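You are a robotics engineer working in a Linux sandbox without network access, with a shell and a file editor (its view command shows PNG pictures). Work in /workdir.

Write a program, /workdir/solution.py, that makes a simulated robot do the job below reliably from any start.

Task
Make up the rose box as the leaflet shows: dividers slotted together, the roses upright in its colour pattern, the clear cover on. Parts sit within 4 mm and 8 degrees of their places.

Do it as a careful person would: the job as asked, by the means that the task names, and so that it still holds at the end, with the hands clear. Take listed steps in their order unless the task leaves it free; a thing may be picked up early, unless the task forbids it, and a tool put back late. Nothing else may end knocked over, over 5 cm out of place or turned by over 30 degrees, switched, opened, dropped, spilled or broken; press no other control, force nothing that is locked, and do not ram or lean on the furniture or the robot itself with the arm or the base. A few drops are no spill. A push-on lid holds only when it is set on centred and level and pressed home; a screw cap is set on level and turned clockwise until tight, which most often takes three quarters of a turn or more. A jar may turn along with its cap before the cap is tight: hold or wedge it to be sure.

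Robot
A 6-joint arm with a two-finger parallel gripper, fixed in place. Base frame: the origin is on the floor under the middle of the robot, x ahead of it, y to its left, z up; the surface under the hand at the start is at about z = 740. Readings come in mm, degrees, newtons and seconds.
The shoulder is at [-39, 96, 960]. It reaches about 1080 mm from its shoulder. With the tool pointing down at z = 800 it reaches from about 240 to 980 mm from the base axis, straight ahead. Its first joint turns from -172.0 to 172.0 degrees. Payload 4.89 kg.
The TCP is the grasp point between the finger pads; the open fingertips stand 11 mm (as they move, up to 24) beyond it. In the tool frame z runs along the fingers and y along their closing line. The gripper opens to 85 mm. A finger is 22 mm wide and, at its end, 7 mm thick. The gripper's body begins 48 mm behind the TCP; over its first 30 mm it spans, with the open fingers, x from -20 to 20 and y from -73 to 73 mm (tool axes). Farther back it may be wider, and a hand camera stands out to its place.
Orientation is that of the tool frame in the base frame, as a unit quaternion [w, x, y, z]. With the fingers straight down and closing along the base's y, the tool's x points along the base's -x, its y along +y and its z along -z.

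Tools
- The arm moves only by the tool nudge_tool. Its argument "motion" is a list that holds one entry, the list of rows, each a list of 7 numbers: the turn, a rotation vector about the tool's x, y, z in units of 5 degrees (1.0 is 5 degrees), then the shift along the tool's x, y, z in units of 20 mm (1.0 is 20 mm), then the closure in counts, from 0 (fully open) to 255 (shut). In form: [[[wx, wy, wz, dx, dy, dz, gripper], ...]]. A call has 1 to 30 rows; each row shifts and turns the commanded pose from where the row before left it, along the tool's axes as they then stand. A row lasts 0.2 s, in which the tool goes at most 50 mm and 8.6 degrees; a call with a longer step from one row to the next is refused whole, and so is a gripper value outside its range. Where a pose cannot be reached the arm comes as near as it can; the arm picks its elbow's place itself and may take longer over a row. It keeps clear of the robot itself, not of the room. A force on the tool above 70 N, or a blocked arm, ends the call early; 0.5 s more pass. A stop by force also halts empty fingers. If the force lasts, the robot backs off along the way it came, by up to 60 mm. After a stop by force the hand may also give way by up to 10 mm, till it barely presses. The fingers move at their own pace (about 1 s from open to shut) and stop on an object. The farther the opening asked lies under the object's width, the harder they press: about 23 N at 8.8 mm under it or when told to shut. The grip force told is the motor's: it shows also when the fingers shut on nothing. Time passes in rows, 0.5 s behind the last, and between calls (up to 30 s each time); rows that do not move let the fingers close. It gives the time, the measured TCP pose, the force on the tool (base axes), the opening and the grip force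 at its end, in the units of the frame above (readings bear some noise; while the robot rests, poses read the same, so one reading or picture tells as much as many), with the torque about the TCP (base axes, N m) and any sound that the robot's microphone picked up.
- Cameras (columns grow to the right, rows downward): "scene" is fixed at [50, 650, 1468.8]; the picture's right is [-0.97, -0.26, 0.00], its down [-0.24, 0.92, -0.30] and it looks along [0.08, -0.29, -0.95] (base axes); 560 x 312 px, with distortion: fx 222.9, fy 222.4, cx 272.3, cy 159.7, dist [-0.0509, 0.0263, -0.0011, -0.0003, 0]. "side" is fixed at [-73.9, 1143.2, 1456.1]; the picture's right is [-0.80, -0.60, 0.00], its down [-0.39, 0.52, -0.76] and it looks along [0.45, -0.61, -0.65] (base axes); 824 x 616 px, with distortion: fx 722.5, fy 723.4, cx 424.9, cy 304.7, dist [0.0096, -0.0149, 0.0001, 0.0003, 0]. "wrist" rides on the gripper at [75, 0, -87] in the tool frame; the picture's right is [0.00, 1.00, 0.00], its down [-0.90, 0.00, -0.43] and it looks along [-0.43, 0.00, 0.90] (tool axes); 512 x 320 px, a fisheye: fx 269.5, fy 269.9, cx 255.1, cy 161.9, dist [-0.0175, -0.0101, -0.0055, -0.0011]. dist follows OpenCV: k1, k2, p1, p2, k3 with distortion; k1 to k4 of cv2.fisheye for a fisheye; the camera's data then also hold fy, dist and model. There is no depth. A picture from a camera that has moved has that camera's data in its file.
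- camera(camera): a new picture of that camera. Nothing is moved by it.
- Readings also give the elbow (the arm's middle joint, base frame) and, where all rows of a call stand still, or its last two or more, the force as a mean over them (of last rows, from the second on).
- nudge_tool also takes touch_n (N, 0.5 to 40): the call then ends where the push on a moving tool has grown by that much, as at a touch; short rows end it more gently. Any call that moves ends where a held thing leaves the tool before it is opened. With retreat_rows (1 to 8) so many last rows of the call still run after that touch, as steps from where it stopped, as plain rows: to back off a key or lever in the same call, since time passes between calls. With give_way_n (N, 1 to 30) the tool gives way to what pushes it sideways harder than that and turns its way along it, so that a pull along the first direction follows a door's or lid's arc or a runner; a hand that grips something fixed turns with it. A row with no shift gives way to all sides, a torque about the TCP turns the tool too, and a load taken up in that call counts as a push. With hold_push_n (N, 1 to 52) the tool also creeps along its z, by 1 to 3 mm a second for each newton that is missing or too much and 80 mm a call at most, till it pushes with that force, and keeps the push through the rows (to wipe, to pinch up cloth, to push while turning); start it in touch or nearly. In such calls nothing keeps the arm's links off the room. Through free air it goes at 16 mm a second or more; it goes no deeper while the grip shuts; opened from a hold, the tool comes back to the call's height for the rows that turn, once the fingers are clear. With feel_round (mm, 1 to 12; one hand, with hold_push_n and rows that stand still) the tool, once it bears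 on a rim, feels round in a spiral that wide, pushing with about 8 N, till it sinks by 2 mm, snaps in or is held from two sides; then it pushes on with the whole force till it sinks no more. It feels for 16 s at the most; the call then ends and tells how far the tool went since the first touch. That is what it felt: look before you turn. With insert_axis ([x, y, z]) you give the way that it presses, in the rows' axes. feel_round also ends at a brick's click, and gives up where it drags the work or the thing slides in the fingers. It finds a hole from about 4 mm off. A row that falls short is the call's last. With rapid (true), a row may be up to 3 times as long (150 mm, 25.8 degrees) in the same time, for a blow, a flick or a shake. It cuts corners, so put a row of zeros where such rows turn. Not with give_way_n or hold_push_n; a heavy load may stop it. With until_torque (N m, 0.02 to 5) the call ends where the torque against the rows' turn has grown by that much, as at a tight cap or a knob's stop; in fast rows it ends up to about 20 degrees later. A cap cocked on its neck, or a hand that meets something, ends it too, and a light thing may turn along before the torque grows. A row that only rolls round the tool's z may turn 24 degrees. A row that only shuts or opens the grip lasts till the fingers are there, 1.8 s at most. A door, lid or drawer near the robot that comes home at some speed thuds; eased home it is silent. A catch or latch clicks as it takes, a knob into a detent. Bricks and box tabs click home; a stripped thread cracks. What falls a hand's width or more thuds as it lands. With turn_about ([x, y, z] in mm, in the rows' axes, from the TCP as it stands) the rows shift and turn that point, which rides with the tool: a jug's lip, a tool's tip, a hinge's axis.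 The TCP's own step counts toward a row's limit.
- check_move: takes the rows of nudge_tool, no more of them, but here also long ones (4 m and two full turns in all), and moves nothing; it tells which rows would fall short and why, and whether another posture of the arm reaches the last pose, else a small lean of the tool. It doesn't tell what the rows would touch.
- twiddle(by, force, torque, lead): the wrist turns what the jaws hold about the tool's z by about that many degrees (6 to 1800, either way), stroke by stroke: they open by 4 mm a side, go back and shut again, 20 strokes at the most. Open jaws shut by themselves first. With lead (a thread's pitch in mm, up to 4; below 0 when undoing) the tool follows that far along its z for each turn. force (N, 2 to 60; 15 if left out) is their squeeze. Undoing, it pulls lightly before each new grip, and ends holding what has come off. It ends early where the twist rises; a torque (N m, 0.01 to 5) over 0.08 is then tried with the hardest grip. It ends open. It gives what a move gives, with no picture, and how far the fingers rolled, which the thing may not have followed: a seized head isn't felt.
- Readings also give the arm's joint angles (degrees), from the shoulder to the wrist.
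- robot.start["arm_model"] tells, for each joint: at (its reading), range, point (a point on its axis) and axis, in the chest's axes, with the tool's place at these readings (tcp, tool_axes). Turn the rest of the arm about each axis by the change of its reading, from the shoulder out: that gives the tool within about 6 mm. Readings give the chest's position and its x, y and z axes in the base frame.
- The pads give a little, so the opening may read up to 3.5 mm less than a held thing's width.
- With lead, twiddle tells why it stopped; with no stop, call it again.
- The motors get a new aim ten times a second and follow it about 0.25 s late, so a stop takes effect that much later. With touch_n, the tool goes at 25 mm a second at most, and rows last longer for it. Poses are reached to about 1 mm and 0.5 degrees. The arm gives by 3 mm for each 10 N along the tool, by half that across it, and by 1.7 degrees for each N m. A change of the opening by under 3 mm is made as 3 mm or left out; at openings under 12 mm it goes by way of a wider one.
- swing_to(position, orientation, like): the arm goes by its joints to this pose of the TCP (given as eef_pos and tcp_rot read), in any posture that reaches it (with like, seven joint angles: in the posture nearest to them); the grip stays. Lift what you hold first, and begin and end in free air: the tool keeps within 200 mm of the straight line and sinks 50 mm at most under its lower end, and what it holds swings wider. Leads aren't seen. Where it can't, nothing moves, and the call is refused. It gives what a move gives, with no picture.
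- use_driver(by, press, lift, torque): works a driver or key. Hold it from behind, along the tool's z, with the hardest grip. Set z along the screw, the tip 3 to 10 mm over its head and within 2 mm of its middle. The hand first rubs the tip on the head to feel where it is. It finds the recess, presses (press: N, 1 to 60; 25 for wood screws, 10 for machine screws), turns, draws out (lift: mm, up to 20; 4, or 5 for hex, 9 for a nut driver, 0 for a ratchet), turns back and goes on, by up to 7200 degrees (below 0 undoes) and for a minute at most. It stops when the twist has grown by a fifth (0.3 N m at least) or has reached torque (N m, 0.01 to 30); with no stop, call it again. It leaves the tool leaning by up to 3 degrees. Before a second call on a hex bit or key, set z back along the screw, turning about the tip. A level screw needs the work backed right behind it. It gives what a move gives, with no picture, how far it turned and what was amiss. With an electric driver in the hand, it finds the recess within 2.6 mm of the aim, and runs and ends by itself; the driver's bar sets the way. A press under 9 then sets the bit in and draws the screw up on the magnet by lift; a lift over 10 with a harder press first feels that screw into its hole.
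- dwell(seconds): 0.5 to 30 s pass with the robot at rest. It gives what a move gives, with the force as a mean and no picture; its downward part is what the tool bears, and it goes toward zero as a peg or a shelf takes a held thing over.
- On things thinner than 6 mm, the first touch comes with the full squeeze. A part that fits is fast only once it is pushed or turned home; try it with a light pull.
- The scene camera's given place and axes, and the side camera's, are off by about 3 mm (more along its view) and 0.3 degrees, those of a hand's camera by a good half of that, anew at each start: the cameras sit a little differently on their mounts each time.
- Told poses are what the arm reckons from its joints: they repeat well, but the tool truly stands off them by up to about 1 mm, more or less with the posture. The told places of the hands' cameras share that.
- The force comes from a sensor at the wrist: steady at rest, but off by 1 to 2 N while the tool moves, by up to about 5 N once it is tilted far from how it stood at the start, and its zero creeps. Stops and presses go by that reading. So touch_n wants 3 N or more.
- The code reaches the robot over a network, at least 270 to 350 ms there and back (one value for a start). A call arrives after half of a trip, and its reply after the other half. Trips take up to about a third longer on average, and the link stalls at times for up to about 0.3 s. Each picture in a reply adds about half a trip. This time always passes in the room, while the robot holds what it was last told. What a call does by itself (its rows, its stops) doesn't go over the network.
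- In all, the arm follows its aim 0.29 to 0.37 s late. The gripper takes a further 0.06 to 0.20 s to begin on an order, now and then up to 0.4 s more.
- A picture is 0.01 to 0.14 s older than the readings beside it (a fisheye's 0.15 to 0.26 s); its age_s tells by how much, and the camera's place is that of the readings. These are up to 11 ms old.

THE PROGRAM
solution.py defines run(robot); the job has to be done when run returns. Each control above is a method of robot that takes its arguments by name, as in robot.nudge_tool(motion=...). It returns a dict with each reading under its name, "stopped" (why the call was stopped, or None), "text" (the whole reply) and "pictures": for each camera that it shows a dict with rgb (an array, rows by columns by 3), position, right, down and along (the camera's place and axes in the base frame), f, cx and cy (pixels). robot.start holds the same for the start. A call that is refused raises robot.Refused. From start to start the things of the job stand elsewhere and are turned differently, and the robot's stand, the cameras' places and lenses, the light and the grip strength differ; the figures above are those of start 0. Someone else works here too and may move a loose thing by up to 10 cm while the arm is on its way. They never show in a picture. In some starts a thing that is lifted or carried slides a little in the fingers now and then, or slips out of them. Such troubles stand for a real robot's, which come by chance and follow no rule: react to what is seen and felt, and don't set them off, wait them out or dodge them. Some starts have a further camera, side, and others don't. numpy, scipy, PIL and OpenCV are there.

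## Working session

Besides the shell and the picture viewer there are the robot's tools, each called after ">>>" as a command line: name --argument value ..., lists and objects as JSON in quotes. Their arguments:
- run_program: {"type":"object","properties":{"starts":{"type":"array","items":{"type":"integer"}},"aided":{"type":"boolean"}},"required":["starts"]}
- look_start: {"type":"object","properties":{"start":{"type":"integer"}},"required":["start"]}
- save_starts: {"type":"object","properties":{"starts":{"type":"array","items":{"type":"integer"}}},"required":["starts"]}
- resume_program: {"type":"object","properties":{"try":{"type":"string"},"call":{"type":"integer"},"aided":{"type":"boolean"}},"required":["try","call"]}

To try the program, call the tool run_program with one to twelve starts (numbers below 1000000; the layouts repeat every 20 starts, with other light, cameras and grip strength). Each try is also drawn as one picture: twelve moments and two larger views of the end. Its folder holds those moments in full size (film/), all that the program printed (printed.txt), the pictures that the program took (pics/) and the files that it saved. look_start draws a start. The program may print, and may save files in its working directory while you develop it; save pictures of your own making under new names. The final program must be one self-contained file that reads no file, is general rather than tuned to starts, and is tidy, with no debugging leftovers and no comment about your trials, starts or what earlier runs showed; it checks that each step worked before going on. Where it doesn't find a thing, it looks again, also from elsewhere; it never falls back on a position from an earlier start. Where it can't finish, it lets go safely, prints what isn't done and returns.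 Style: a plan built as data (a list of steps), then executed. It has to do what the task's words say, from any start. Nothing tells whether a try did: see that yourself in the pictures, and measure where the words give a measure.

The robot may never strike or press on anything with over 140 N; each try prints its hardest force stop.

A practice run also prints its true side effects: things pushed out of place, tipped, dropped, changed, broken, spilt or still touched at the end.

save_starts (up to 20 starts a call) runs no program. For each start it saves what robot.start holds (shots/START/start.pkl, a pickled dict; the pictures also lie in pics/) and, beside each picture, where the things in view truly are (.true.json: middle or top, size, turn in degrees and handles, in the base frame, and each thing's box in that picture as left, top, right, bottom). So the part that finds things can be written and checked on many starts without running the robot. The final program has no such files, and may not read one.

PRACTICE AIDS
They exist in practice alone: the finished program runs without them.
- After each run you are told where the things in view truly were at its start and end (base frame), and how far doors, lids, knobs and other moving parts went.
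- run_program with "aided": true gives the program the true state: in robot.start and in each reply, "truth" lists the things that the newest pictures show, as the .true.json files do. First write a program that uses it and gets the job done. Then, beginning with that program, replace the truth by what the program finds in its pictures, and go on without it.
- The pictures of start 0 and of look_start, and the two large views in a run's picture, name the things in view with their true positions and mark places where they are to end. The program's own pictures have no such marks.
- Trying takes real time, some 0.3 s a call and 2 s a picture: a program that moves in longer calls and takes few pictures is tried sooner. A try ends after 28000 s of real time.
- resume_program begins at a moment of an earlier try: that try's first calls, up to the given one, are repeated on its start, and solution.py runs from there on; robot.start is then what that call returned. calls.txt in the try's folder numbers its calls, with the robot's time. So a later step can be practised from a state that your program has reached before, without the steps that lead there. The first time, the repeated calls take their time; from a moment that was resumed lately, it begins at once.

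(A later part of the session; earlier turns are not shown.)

View /workdir/v/side0.png

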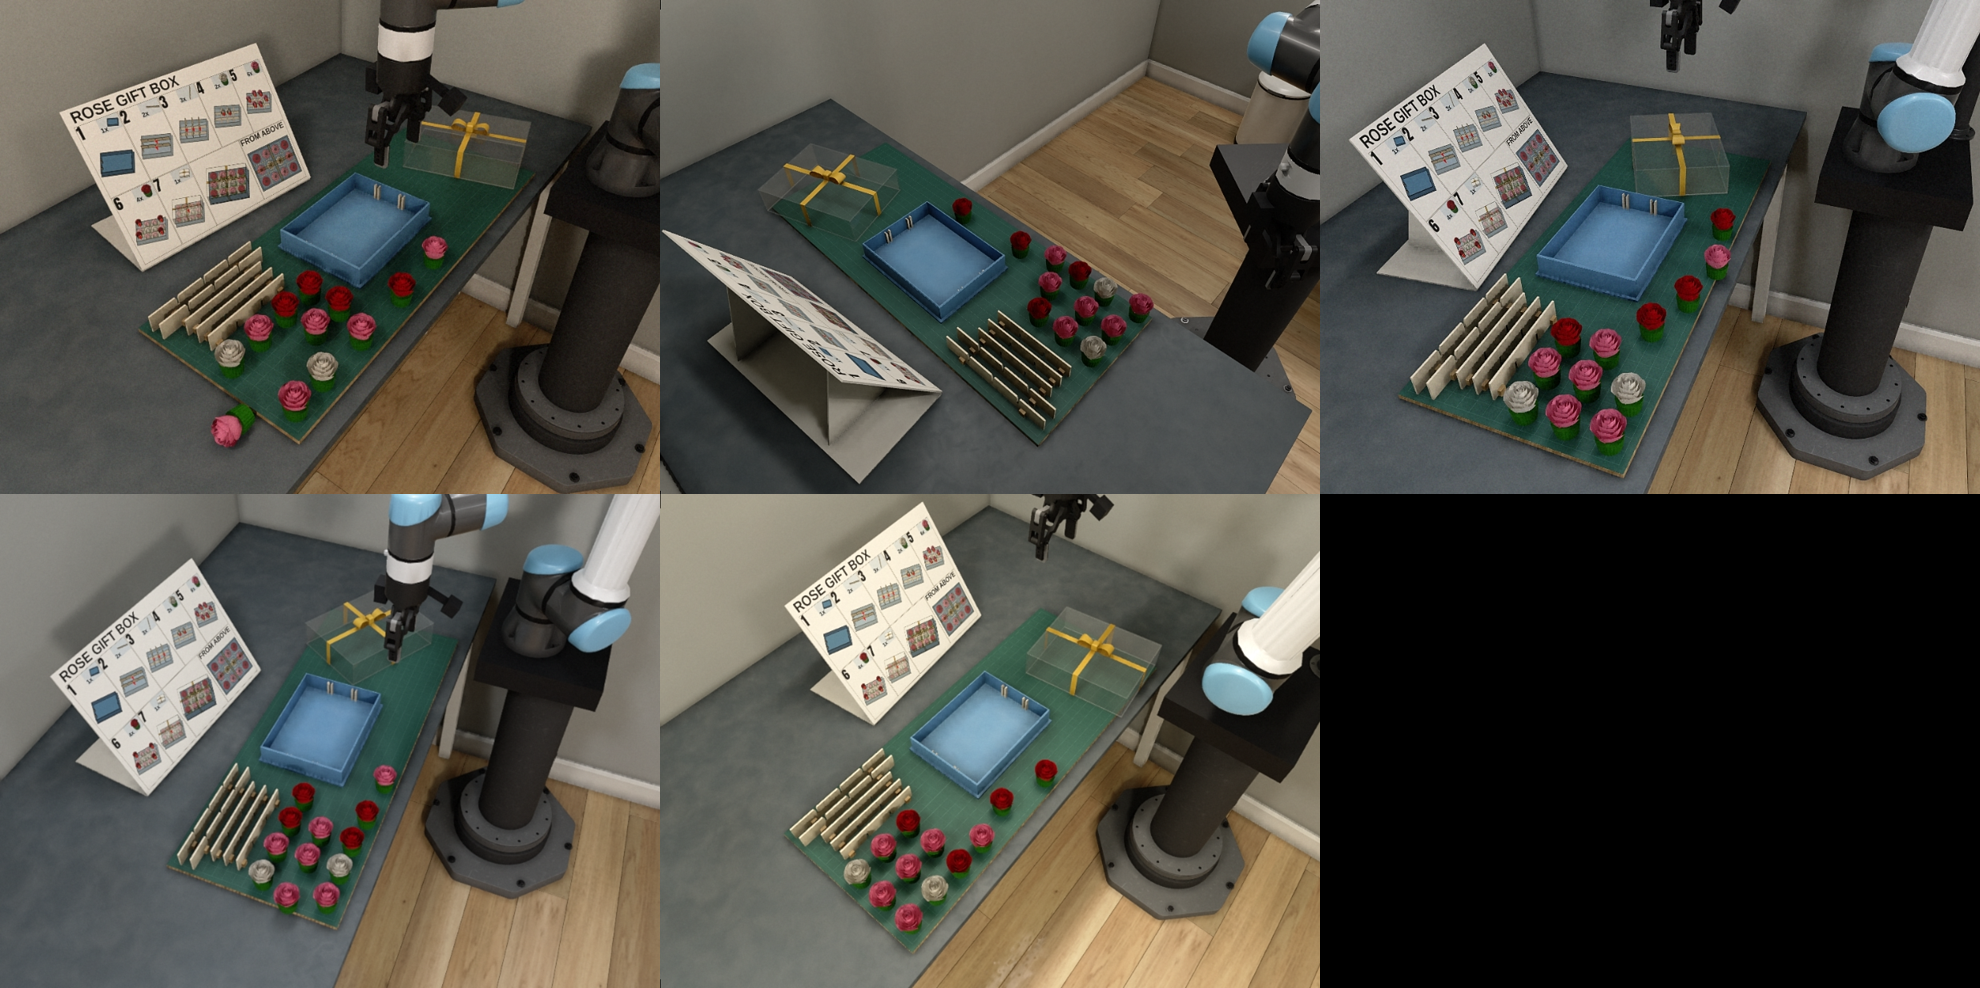

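View /workdir/v/side1.png

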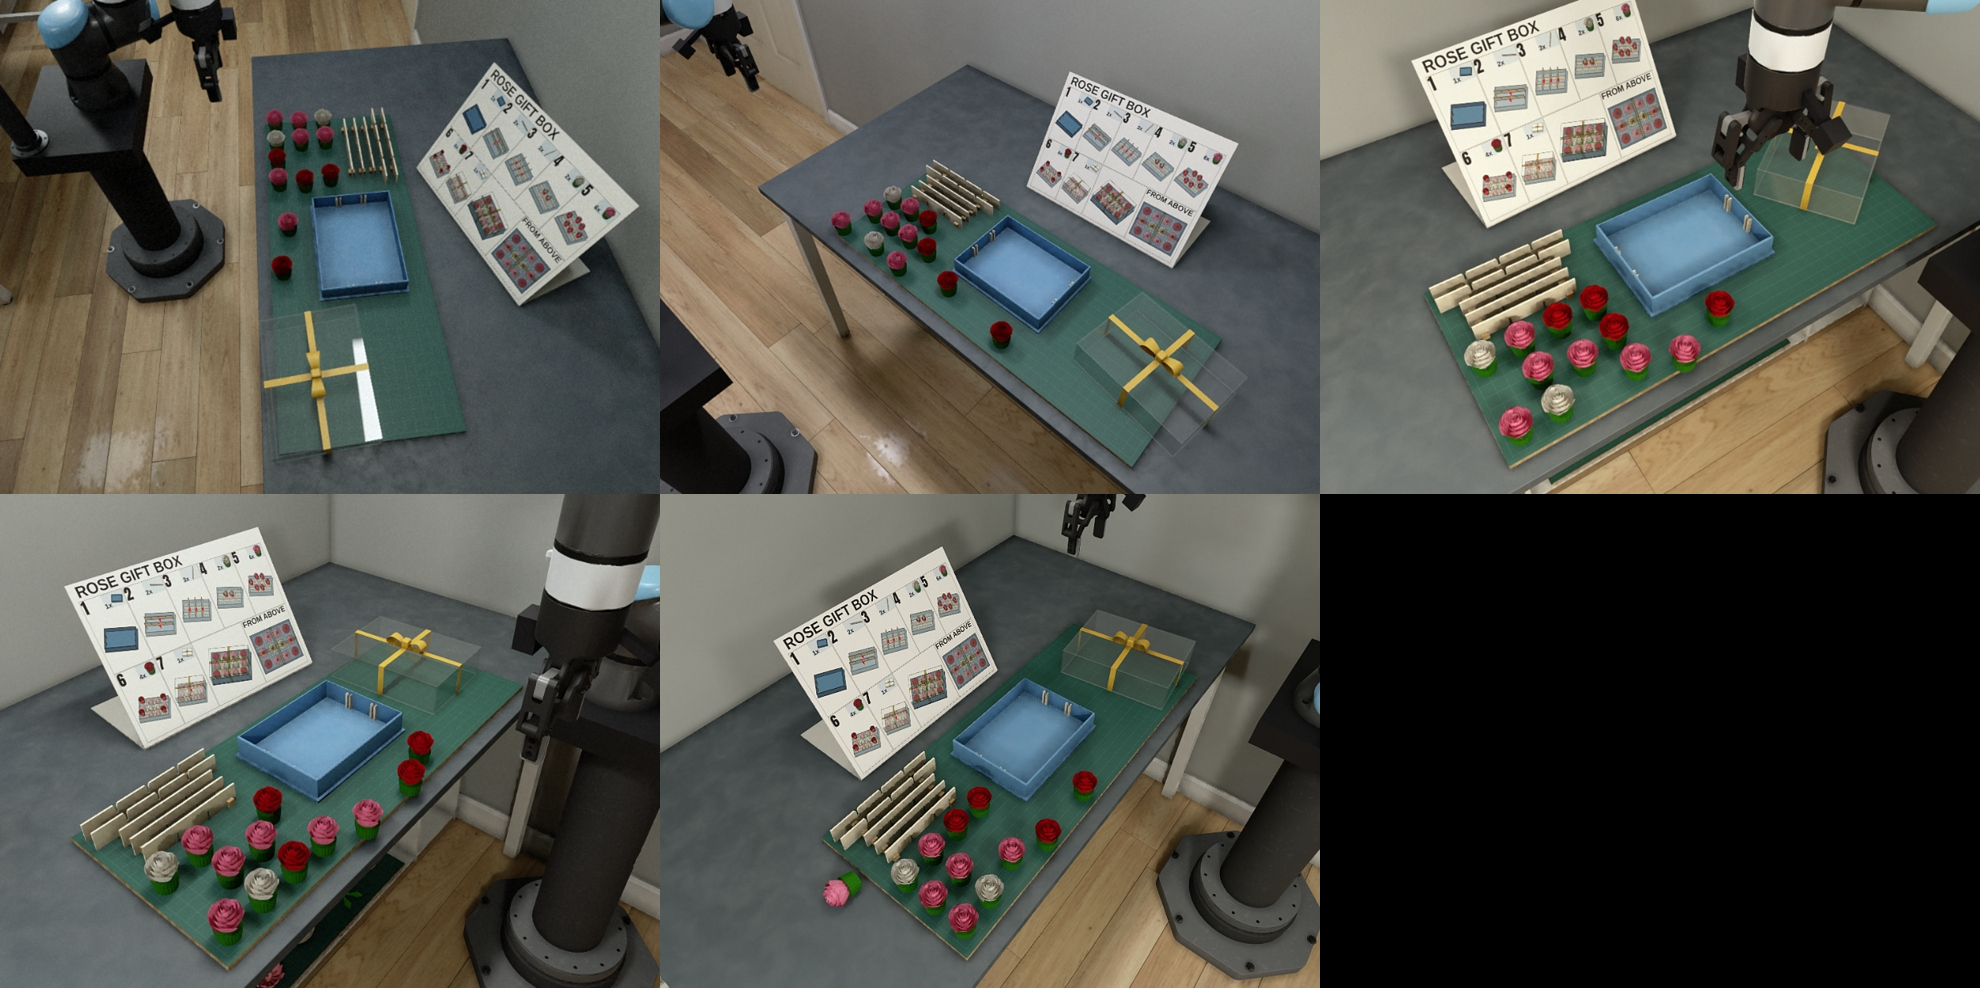

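View /workdir/v/side2.png

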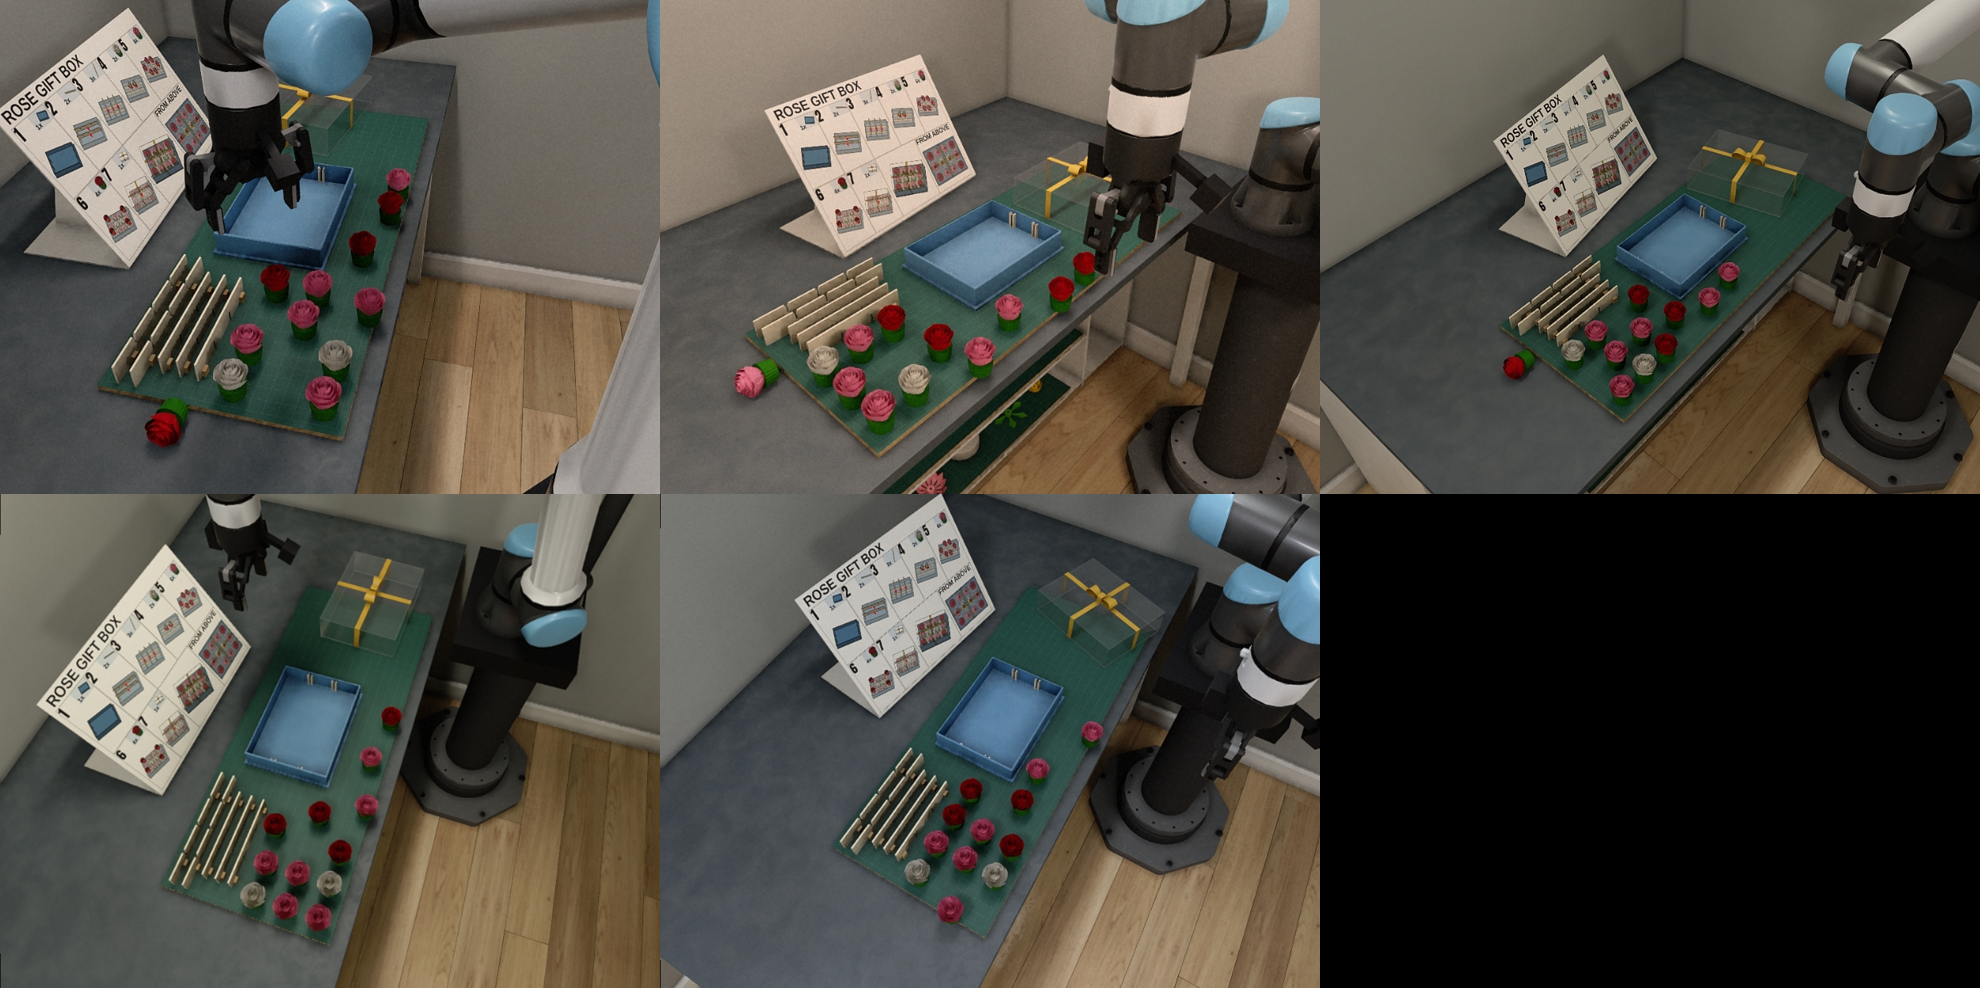

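View /workdir/v/side3.png

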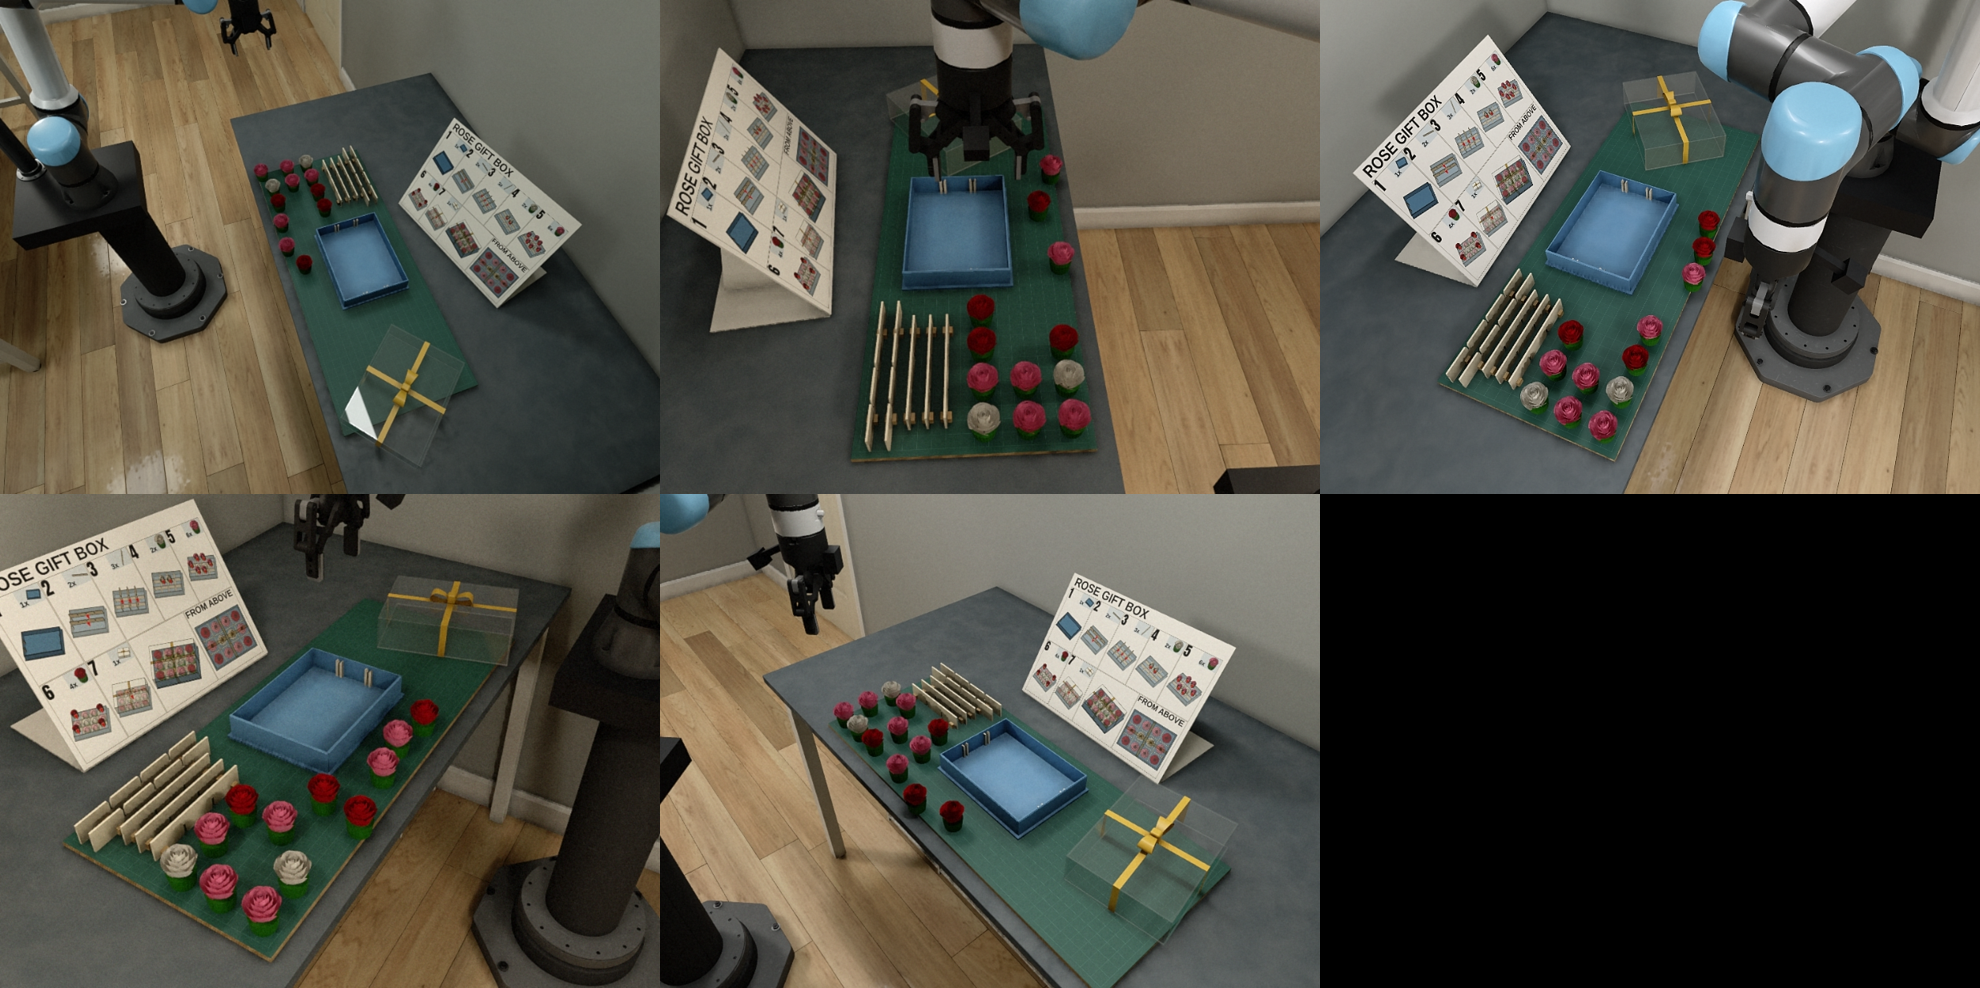

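```bash
cd /workdir; python3 -c "
from PIL import Image
a=Image.open('shots/7/pics/000_side.png').crop((90,0,470,300)).resize((1330,1050),Image.LANCZOS); a.save('v/leaf7.png')
import json
for i in range(20):
    T={}
    for c in ['side','scene','wrist']:
        for t in json.load(open(f'shots/{i}/pics/000_{c}.true.json'))['things']:
            T[(t['name'],tuple(t['centre']))]=t
    print('---',i)
    for nm in sorted(set(k[0] for k in T)):
        print('  ',nm,[ (*[int(x) for x in t['centre']],int(t['yaw']),t['tilt']) if t['tilt'] or 'rose' not in nm else tuple(int(x) for x in t['centre'][:2]) for k,t in sorted(T.items()) if k[0]==nm], *( [ [t['size'] for k,t in T.items() if k[0]==nm][0] ] if 'rose' not in nm and 'divider' not in nm else []))
"
```

```text
--- 0
   long divider [(518, 710, 766, -90, 0), (544, 710, 766, -90, 0)]
   pink paper rose [(261, 645), (262, 803), (263, 414), (314, 876, 760, 29, 81), (324, 679), (386, 741)]
   red paper rose [(260, 529), (386, 617), (386, 679)]
   short divider [(440, 710, 766, -90, 0), (466, 710, 766, -90, 0), (492, 710, 766, -90, 0)]
   white paper rose [(262, 741), (386, 803)]
--- 1
   long divider [(713, 373, 766, -45, 0), (731, 392, 766, -45, 0)]
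   pink paper rose [(450, 255), (510, 302), (554, 258), (598, 127), (598, 302), (615, 197)]
   red paper rose [(554, 170), (641, 258), (790, -23)]
   short divider [(658, 318, 766, -45, 0), (676, 337, 766, -45, 0), (694, 355, 766, -45, 0)]
   white paper rose [(510, 214), (554, 346)]
--- 2
   long divider [(568, 710, 766, -90, 0), (594, 710, 766, -90, 0)]
   pink paper rose [(282, 434), (312, 803), (374, 679), (374, 741), (374, 803), (436, 741)]
   red paper rose [(302, 527), (304, 325), (436, 679)]
   short divider [(490, 710, 766, -90, 0), (516, 710, 766, -90, 0), (542, 710, 766, -90, 0)]
   white paper rose [(312, 741), (436, 803)]
--- 3
   long divider [(518, 710, 766, -90, 0), (544, 710, 766, -90, 0)]
   pink paper rose [(253, 518), (262, 803), (324, 679), (324, 741), (326, 828), (386, 741)]
   red paper rose [(262, 679), (386, 617), (386, 679)]
   short divider [(440, 710, 766, -90, 0), (466, 710, 766, -90, 0), (492, 710, 766, -90, 0)]
   white paper rose [(262, 741), (386, 803)]
--- 4
   long divider [(518, 710, 766, -90, 0), (544, 710, 766, -90, 0)]
   pink paper rose [(262, 617), (262, 803), (324, 679), (324, 741), (324, 803), (386, 741)]
   red paper rose [(254, 432), (262, 679), (386, 679)]
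   short divider [(440, 710, 766, -90, 0), (466, 710, 766, -90, 0), (492, 710, 766, -90, 0)]
   white paper rose [(262, 741), (386, 803)]
--- 5
   long divider [(768, -240, 766, -90, 0), (794, -240, 766, -90, 0)]
   pink paper rose [(511, -135), (512, -333), (527, -465), (574, -209), (574, -147), (636, -209)]
   red paper rose [(512, -271), (574, -344), (636, -333)]
   short divider [(690, -240, 766, -90, 0), (716, -240, 766, -90, 0), (742, -240, 766, -90, 0)]
   white paper rose [(512, -209), (636, -147)]
--- 6
   long divider [(818, -190, 766, -90, 0), (844, -190, 766, -90, 0)]
   pink paper rose [(549, -71), (553, -262), (624, -221), (624, -159), (624, -97), (686, -159)]
   red paper rose [(567, -554), (587, -385), (686, -221)]
   short divider [(740, -190, 766, -90, 0), (766, -190, 766, -90, 0), (792, -190, 766, -90, 0)]
   white paper rose [(558, -179), (686, -97)]
--- 7
   long divider [(518, 710, 766, -90, 0), (544, 710, 766, -90, 0)]
   pink paper rose [(236, 549), (262, 617), (262, 803), (308, 678), (324, 741), (386, 741)]
   red paper rose [(274, 460), (386, 617), (386, 679)]
   short divider [(440, 710, 766, -90, 0), (466, 710, 766, -90, 0), (492, 710, 766, -90, 0)]
   white paper rose [(262, 741), (386, 803)]
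--- 8
   long divider [(518, 710, 766, -90, 0), (544, 710, 766, -90, 0)]
   pink paper rose [(233, 550), (262, 617), (262, 803), (324, 679), (324, 741), (386, 741)]
   red paper rose [(235, 431), (262, 679), (265, 357)]
   short divider [(440, 710, 766, -90, 0), (466, 710, 766, -90, 0), (492, 710, 766, -90, 0)]
   white paper rose [(262, 741), (386, 803)]
--- 9
   long divider [(618, 710, 766, -90, 0), (644, 710, 766, -90, 0)]
   pink paper rose [(362, 803), (376, 665), (424, 741), (424, 803), (486, 741), (559, 880, 760, 177, 81)]
   red paper rose [(357, 469), (486, 617), (486, 679)]
   short divider [(540, 710, 766, -90, 0), (566, 710, 766, -90, 0), (592, 710, 766, -90, 0)]
   white paper rose [(362, 741), (486, 803)]
--- 10
   long divider [(642, 303, 766, -45, 0), (660, 321, 766, -45, 0)]
   pink paper rose [(395, 187), (499, 49), (527, 144), (527, 231), (571, 95), (730, -165)]
   red paper rose [(477, 368, 760, -132, 81), (614, 144), (680, -112)]
   short divider [(587, 247, 766, -45, 0), (605, 266, 766, -45, 0), (624, 284, 766, -45, 0)]
   white paper rose [(439, 144), (483, 275)]
--- 11
   long divider [(518, 710, 766, -90, 0), (544, 710, 766, -90, 0)]
   pink paper rose [(232, 641), (262, 803), (266, 538), (324, 803), (386, 741), (457, 876, 760, -5, 81)]
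   red paper rose [(233, 444), (245, 357), (386, 679)]
   short divider [(440, 710, 766, -90, 0), (466, 710, 766, -90, 0), (492, 710, 766, -90, 0)]
   white paper rose [(262, 741), (386, 803)]
--- 12
   long divider [(568, 710, 766, -90, 0), (594, 710, 766, -90, 0)]
   pink paper rose [(312, 803), (321, 530), (333, 446), (373, 753), (374, 679), (436, 741)]
   red paper rose [(312, 679), (436, 617), (510, 880, 760, -2, 81)]
   short divider [(490, 710, 766, -90, 0), (516, 710, 766, -90, 0), (542, 710, 766, -90, 0)]
   white paper rose [(312, 741), (436, 803)]
--- 13
   long divider [(518, 710, 766, -90, 0), (544, 710, 766, -90, 0)]
   pink paper rose [(241, 575), (262, 803), (263, 470), (324, 741), (324, 803), (386, 741)]
   red paper rose [(249, 361), (262, 679), (398, 667)]
   short divider [(440, 710, 766, -90, 0), (466, 710, 766, -90, 0), (492, 710, 766, -90, 0)]
   white paper rose [(262, 741), (386, 803)]
--- 14
   long divider [(518, 660, 766, -90, 0), (544, 660, 766, -90, 0)]
   pink paper rose [(234, 329), (293, 463), (300, 780), (324, 629), (324, 691), (386, 691)]
   red paper rose [(262, 629), (386, 567), (386, 629)]
   short divider [(440, 660, 766, -90, 0), (466, 660, 766, -90, 0), (492, 660, 766, -90, 0)]
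   white paper rose [(262, 691), (386, 753)]
--- 15
   long divider [(240, 768, 766, 0, 0), (240, 794, 766, 0, 0)]
   pink paper rose [(136, 493), (147, 574), (209, 574), (209, 636), (345, 501), (429, 494)]
   red paper rose [(271, 512), (271, 636), (333, 636)]
   short divider [(240, 690, 766, 0, 0), (240, 716, 766, 0, 0), (240, 742, 766, 0, 0)]
   white paper rose [(147, 636), (209, 512)]
--- 16
   long divider [(340, 568, 766, 0, 0), (340, 594, 766, 0, 0)]
   pink paper rose [(247, 312), (247, 374), (309, 374), (309, 436), (541, 296), (774, 289)]
   red paper rose [(371, 312), (371, 436), (433, 436)]
   short divider [(340, 490, 766, 0, 0), (340, 516, 766, 0, 0), (340, 542, 766, 0, 0)]
   white paper rose [(247, 436), (309, 312)]
--- 17
   long divider [(568, 660, 766, -90, 0), (594, 660, 766, -90, 0)]
   pink paper rose [(281, 431), (312, 567), (312, 753), (374, 691), (374, 753), (436, 691)]
   red paper rose [(284, 365), (312, 629), (436, 629)]
   short divider [(490, 660, 766, -90, 0), (516, 660, 766, -90, 0), (542, 660, 766, -90, 0)]
   white paper rose [(312, 691), (436, 753)]
--- 18
   long divider [(568, 660, 766, -90, 0), (594, 660, 766, -90, 0)]
   pink paper rose [(310, 464), (312, 753), (322, 394), (374, 629), (374, 753), (436, 691)]
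   red paper rose [(290, 566), (354, 554), (436, 629)]
   short divider [(490, 660, 766, -90, 0), (516, 660, 766, -90, 0), (542, 660, 766, -90, 0)]
   white paper rose [(312, 691), (436, 753)]
--- 19
   long divider [(713, 373, 766, -45, 0), (731, 392, 766, -45, 0)]
   pink paper rose [(466, 258), (510, 302), (598, 214), (598, 302), (622, 95), (658, 156)]
   red paper rose [(554, 170), (672, 16), (685, 214)]
   short divider [(658, 318, 766, -45, 0), (676, 337, 766, -45, 0), (694, 355, 766, -45, 0)]
   white paper rose [(510, 214), (554, 346)]
```

View /workdir/v/leaf7.png

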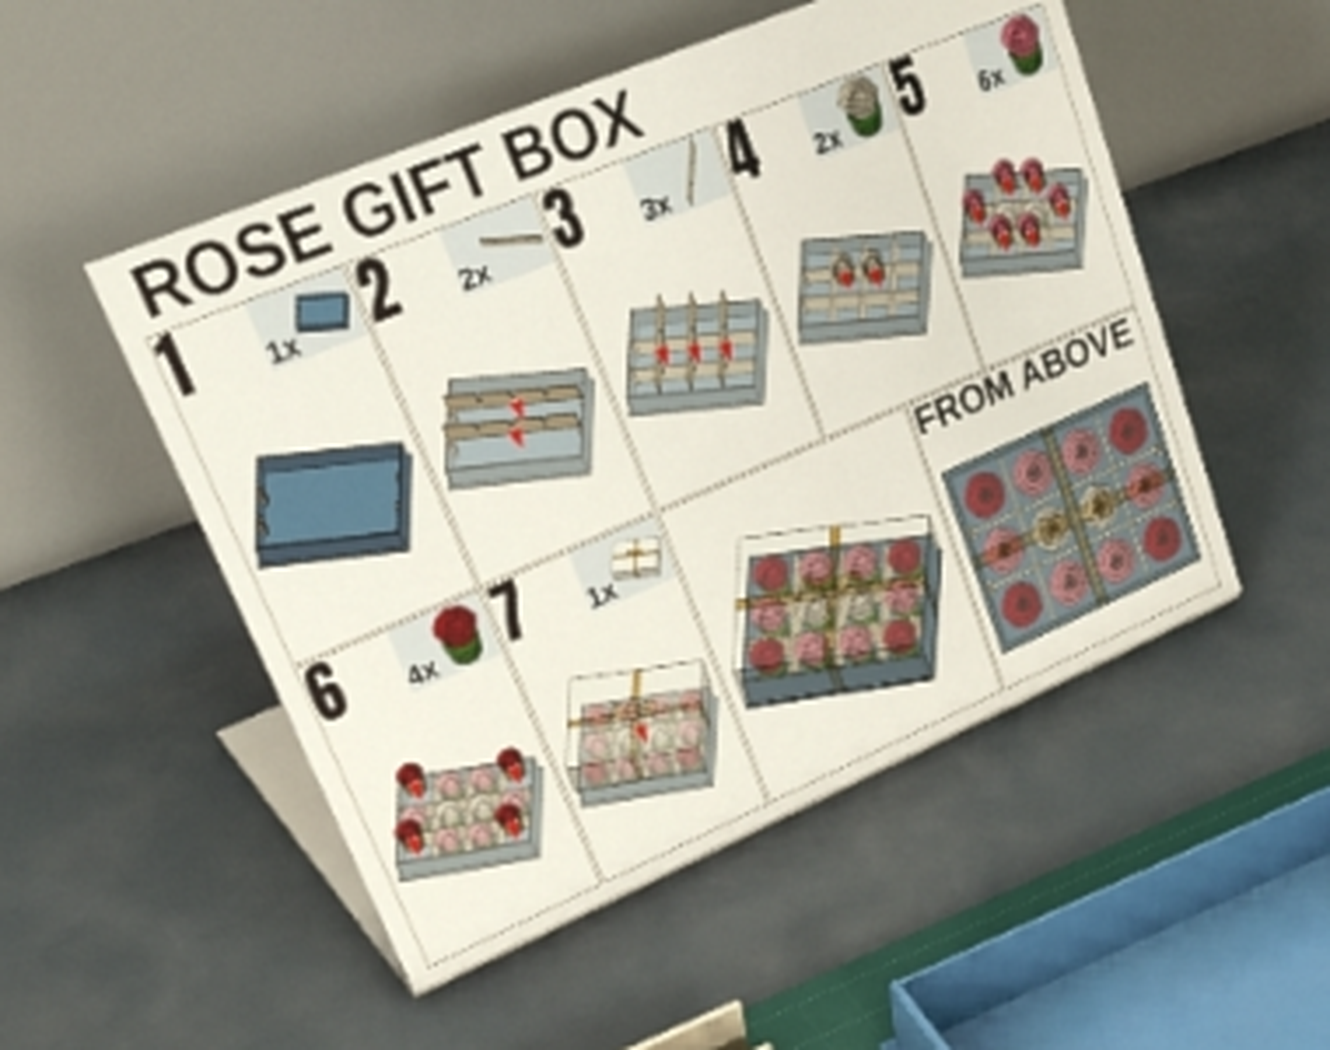

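```bash
cd /workdir; cat > solution.py <<'EOF'
import numpy as np, os, sys
from scipy.spatial.transform import Rotation as Rot

def R_of(q): return Rot.from_quat([q[1],q[2],q[3],q[0]]).as_matrix()
def down(yaw, tilt=0):
    # yaw: direction in which the camera looks (tool -x)
    return Rot.from_euler('z',yaw,degrees=True).as_matrix() @ Rot.from_euler('y',tilt,degrees=True).as_matrix() @ np.diag([-1.,1,-1])
def run(robot):
    st={'r':robot.start}
    print(os.getcwd(), [k for k in robot.start], [m for m in dir(robot) if not m.startswith('_')])
    print(robot.start.get('truth'))
    def go(p,R,g=0):
        r=st['r']; p0=np.array(r['eef_pos']); R0=R_of(r['tcp_rot'])
        rv=Rot.from_matrix(R0.T@R).as_rotvec()
        n=int(max(1,np.ceil(np.linalg.norm(np.array(p)-p0)/40),np.ceil(np.degrees(np.linalg.norm(rv))/8)))
        rows=[];Rc=R0
        for i in range(n):
            d=Rc.T@((np.array(p)-p0)/n)
            rows.append([*np.degrees(rv/n)/5,*d/20,g]); Rc=Rc@Rot.from_rotvec(rv/n).as_matrix()
        rows=[[float(x) for x in w] for w in rows]
        r=robot.nudge_tool(motion=[rows]); st['r']=r
        print('go',p,r['eef_pos'],r['tcp_rot'],r['t'],r['stopped'],list(r.get('pictures',{})))
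        return r
    def shot():
        r=robot.camera(camera='wrist'); print('  shot',r.get('t'),r.get('eef_pos'),[k for k in r])
    r=go([400,440,950],down(0)); print(r['text']); shot()
    go([400,440,860],down(0)); shot()
    go([400,350,820],down(-90)); shot()
    go([400,380,830],down(-90,-20)); shot()
    go([400,440,860],down(0))
    go([400,530,820],down(90)); shot()
    go([500,710,900],down(0)); shot()
    go([470,710,850],down(0,-20)); shot()
    go([492,710,850],down(90)); shot()
    go([492,620,830],down(90)); shot()
    go([324,710,860],down(0)); shot()
    go([314,876,840],down(0)); shot()
    go([350,440,950],down(0))
    go([350,170,950],down(0)); shot()
    go([350,170,880],down(0)); shot()
    go([350,170,880],down(-90)); r=robot.camera(camera='wrist'); print(r['text'])
    robot.camera(camera='side')
EOF
```

```text
(no output)
```

>>> run_program --starts '[0]' --aided true

```text
start 0: the program ran to its end; ended at 49 s after 31 calls; force stops 0; side effects: none; picture: runs/002_start0/film.png
truly, at the start (base frame, mm): long divider middle [518.0, 710.0, 766.0], turned -90.0 degrees; long divider middle [544.0, 710.0, 766.0], turned -90.0 degrees; short divider middle [440.0, 710.0, 766.0], turned -90.0 degrees; short divider middle [466.0, 710.0, 766.0], turned -90.0 degrees; short divider middle [492.0, 710.0, 766.0], turned -90.0 degrees; red paper rose middle [260.0, 529.0, 777.0], turned -12.0 degrees; pink paper rose middle [386.0, 741.0, 777.0], turned -90.0 degrees; pink paper rose middle [314.0, 876.0, 760.0], turned 29.0 degrees; red paper rose middle [386.0, 617.0, 777.0], turned -90.0 degrees; pink paper rose middle [324.0, 679.0, 777.0], turned -90.0 degrees; white paper rose middle [262.0, 741.0, 777.0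], turned -90.0 degrees; white paper rose middle [386.0, 803.0, 777.0], turned -90.0 degrees; pink paper rose middle [261.0, 645.0, 777.0], turned 107.0 degrees; red paper rose middle [386.0, 679.0, 777.0], turned -90.0 degrees; pink paper rose middle [263.0, 414.0, 777.0], turned -28.0 degrees; pink paper rose middle [262.0, 803.0, 777.0], turned -90.0 degrees
truly, at the end (base frame, mm): long divider middle [518.0, 710.0, 766.0], turned -90.0 degrees; long divider middle [544.0, 710.0, 766.0], turned -90.0 degrees; short divider middle [440.0, 710.0, 766.0], turned -90.0 degrees; short divider middle [466.0, 710.0, 766.0], turned -90.0 degrees; short divider middle [492.0, 710.0, 766.0], turned -90.0 degrees; red paper rose middle [260.0, 529.0, 777.0], turned -12.0 degrees; pink paper rose middle [386.0, 741.0, 777.0], turned -90.0 degrees; pink paper rose middle [314.0, 876.0, 760.0], turned 29.0 degrees; red paper rose middle [386.0, 617.0, 777.0], turned -90.0 degrees; pink paper rose middle [324.0, 679.0, 777.0], turned -90.0 degrees; white paper rose middle [262.0, 741.0, 777.0], turned -90.0 degrees; white paper rose middle [386.0, 803.0, 777.0], turned -90.0 degrees; pink paper rose middle [261.0, 645.0, 777.0], turned 107.0 degrees; red paper rose middle [386.0, 679.0, 777.0], turned -90.0 degrees; pink paper rose middle [263.0, 414.0, 777.0], turned -28.0 degrees; pink paper rose middle [262.0, 803.0, 777.0], turned -90.0 degrees
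50.2]
tcp_rot: [-0.001, 0.0, 1.0, 0.0]
contact_force: [0.2, -0.1, -0.2]
moment: [0.01, 0.02, 0.0]
gripper_width: 85.2
finger_force: 0.2
joint angles: [38.3, 12.6, 0.0, 105.1, 117.6, 89.9, 38.3]
elbow: [127.8, 62.9, 1374.8]
joints allow a turn about the tool's z of: [130.0, -210.0]
chest position: [0.4, -0.1, 960.2]
chest axes: [[1.0, -0.0001, 0.0], [0.0001, 1.0, 0.0], [0.0, 0.0, 1.0]]
  shot None None ['stopped', 'text', 'taken', 'truth', 'pictures']
go [400, 440, 860] [400.3, 440.2, 859.9] [-0.001, 0.0, 1.0, -0.001] 3.6 None []
  shot None None ['stopped', 'text', 'taken', 'truth', 'pictures']
go [400, 350, 820] [400.4, 350.5, 820.7] [-0.001, 0.707, 0.707, 0.002] 7.4 None []
  shot None None ['stopped', 'text', 'taken', 'truth', 'pictures']
go [400, 380, 830] [399.4, 379.8, 830.4] [0.125, 0.696, 0.696, -0.123] 9.5 None []
  shot None None ['stopped', 'text', 'taken', 'truth', 'pictures']
go [400, 440, 860] [400.4, 439.4, 858.8] [0.0, -0.001, 1.0, -0.001] 13.3 None []
go [400, 530, 820] [400.3, 530.8, 821.1] [0.001, 0.708, -0.707, 0.0] 16.7 None []
  shot None None ['stopped', 'text', 'taken', 'truth', 'pictures']
go [500, 710, 900] [500.2, 709.7, 900.7] [-0.001, 0.003, 1.0, 0.0] 20.5 None []
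  shot None None ['stopped', 'text', 'taken', 'truth', 'pictures']
go [470, 710, 850] [470.5, 709.5, 850.1] [0.173, 0.001, 0.985, 0.001] 22.8 None []
  shot None None ['stopped', 'text', 'taken', 'truth', 'pictures']
go [492, 710, 850] [492.2, 710.9, 849.4] [-0.001, 0.709, -0.705, 0.001] 26.8 None []
  shot None None ['stopped', 'text', 'taken', 'truth', 'pictures']
go [492, 620, 830] [491.8, 619.3, 830.2] [0.004, -0.706, 0.708, 0.001] 29.0 None []
  shot None None ['stopped', 'text', 'taken', 'truth', 'pictures']
go [324, 710, 860] [323.8, 710.2, 859.5] [0.001, -0.002, 1.0, -0.003] 32.8 None []
  shot None None ['stopped', 'text', 'taken', 'truth', 'pictures']
go [314, 876, 840] [313.9, 876.1, 840.8] [-0.001, 0.002, 1.0, -0.001] 35.4 None []
  shot None None ['stopped', 'text', 'taken', 'truth', 'pictures']
go [350, 440, 950] [350.6, 440.1, 948.1] [-0.001, 0.002, 1.0, 0.002] 39.6 None []
go [350, 170, 950] [351.1, 169.9, 950.0] [0.001, -0.003, 1.0, 0.003] 42.0 None []
  shot None None ['stopped', 'text', 'taken', 'truth', 'pictures']
go [350, 170, 880] [350.1, 169.6, 880.2] [-0.003, 0.001, 1.0, -0.004] 44.0 None []
  shot None None ['stopped', 'text', 'taken', 'truth', 'pictures']
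go [350, 170, 880] [350.3, 169.6, 880.4] [0.001, 0.708, 0.706, 0.0] 47.9 None []
taken
```

```bash
cd /workdir; ls runs/002_start0 runs/002_start0/pics; head -c 600 runs/002_start0/printed.txt; echo; cat runs/002_start0/calls.txt | cut -c1-200 | head; cat runs/002_start0/pics/003_wrist.json; cat > mont.py <<'EOF'
import sys
from PIL import Image, ImageDraw
def mont(files,out,cols=2,scale=2):
    ims=[Image.open(f).convert('RGB') for f in files]
    w,h=int(ims[0].width*scale),int(ims[0].height*scale)
    W=Image.new('RGB',(cols*w,h*((len(ims)+cols-1)//cols)))
    for k,im in enumerate(ims):
        t=im.resize((w,h),Image.LANCZOS); ImageDraw.Draw(t).text((3,3),files[k][-22:],fill=(255,255,0))
        W.paste(t,((k%cols)*w,(k//cols)*h))
    W.save(out)
if __name__=='__main__':
    mont(sys.argv[4:],sys.argv[1],int(sys.argv[2]),float(sys.argv[3]))
EOF
f=(runs/002_start0/pics/*wrist.png); python3 mont.py v/a.png 2 1.9 ${f[@]:1:6}; python3 mont.py v/b.png 2 1.9 ${f[@]:7:8}
```

```text
runs/002_start0:
calls.txt
film
film.png
pics
printed.txt
solution.py

runs/002_start0/pics:
000_scene.json
000_scene.png
000_side.json
000_side.png
000_wrist.json
000_wrist.png
002_wrist.json
002_wrist.png
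004_wrist.json
004_wrist.png
007_wrist.json
007_wrist.png
009_wrist.json
009_wrist.png
013_wrist.json
013_wrist.png
016_wrist.json
016_wrist.png
018_wrist.json
018_wrist.png
021_wrist.json
021_wrist.png
023_wrist.json
023_wrist.png
026_wrist.json
026_wrist.png
028_wrist.json
028_wrist.png
032_wrist.json
032_wrist.png
034_wrist.json
034_wrist.png
037_wrist.json
037_wrist.png
038_side.json
038_side.png
/workdir/runs/002_start0 ['stopped', 'text', 't', 'eef_pos', 'tcp_rot', 'contact_force', 'moment', 'gripper_width', 'finger_force', 'joint angles', 'elbow', 'chest position', 'chest axes', 'truth', 'pictures', 'arm_model'] ['Refused', 'start']
[{'name': 'long divider', 'centre': [518.0, 710.0, 766.0], 'size': [231.0, 3.0, 34.0], 'yaw': -90.0, 'tilt': 0, 'foot_top_z': [749.0, 783.0]}, {'name': 'long divider', 'centre': [544.0, 710.0, 766.0], 'size': [231.0, 3.0, 34.0], 'yaw': -90.0, 'tilt': 0, 'foot_top_z': [749.0, 783.0]}, {'name': 'short divider', 'centre': [440.0, 710.0, 766.0], 'size': [173
1 1.5 s nudge_tool
2 1.8 s camera
3 3.6 s nudge_tool
4 3.9 s camera
5 7.4 s nudge_tool
6 7.8 s camera
7 9.5 s nudge_tool
8 9.8 s camera
9 13.3 s nudge_tool
10 16.7 s nudge_toolcat: runs/002_start0/pics/003_wrist.json: No such file or directory
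```

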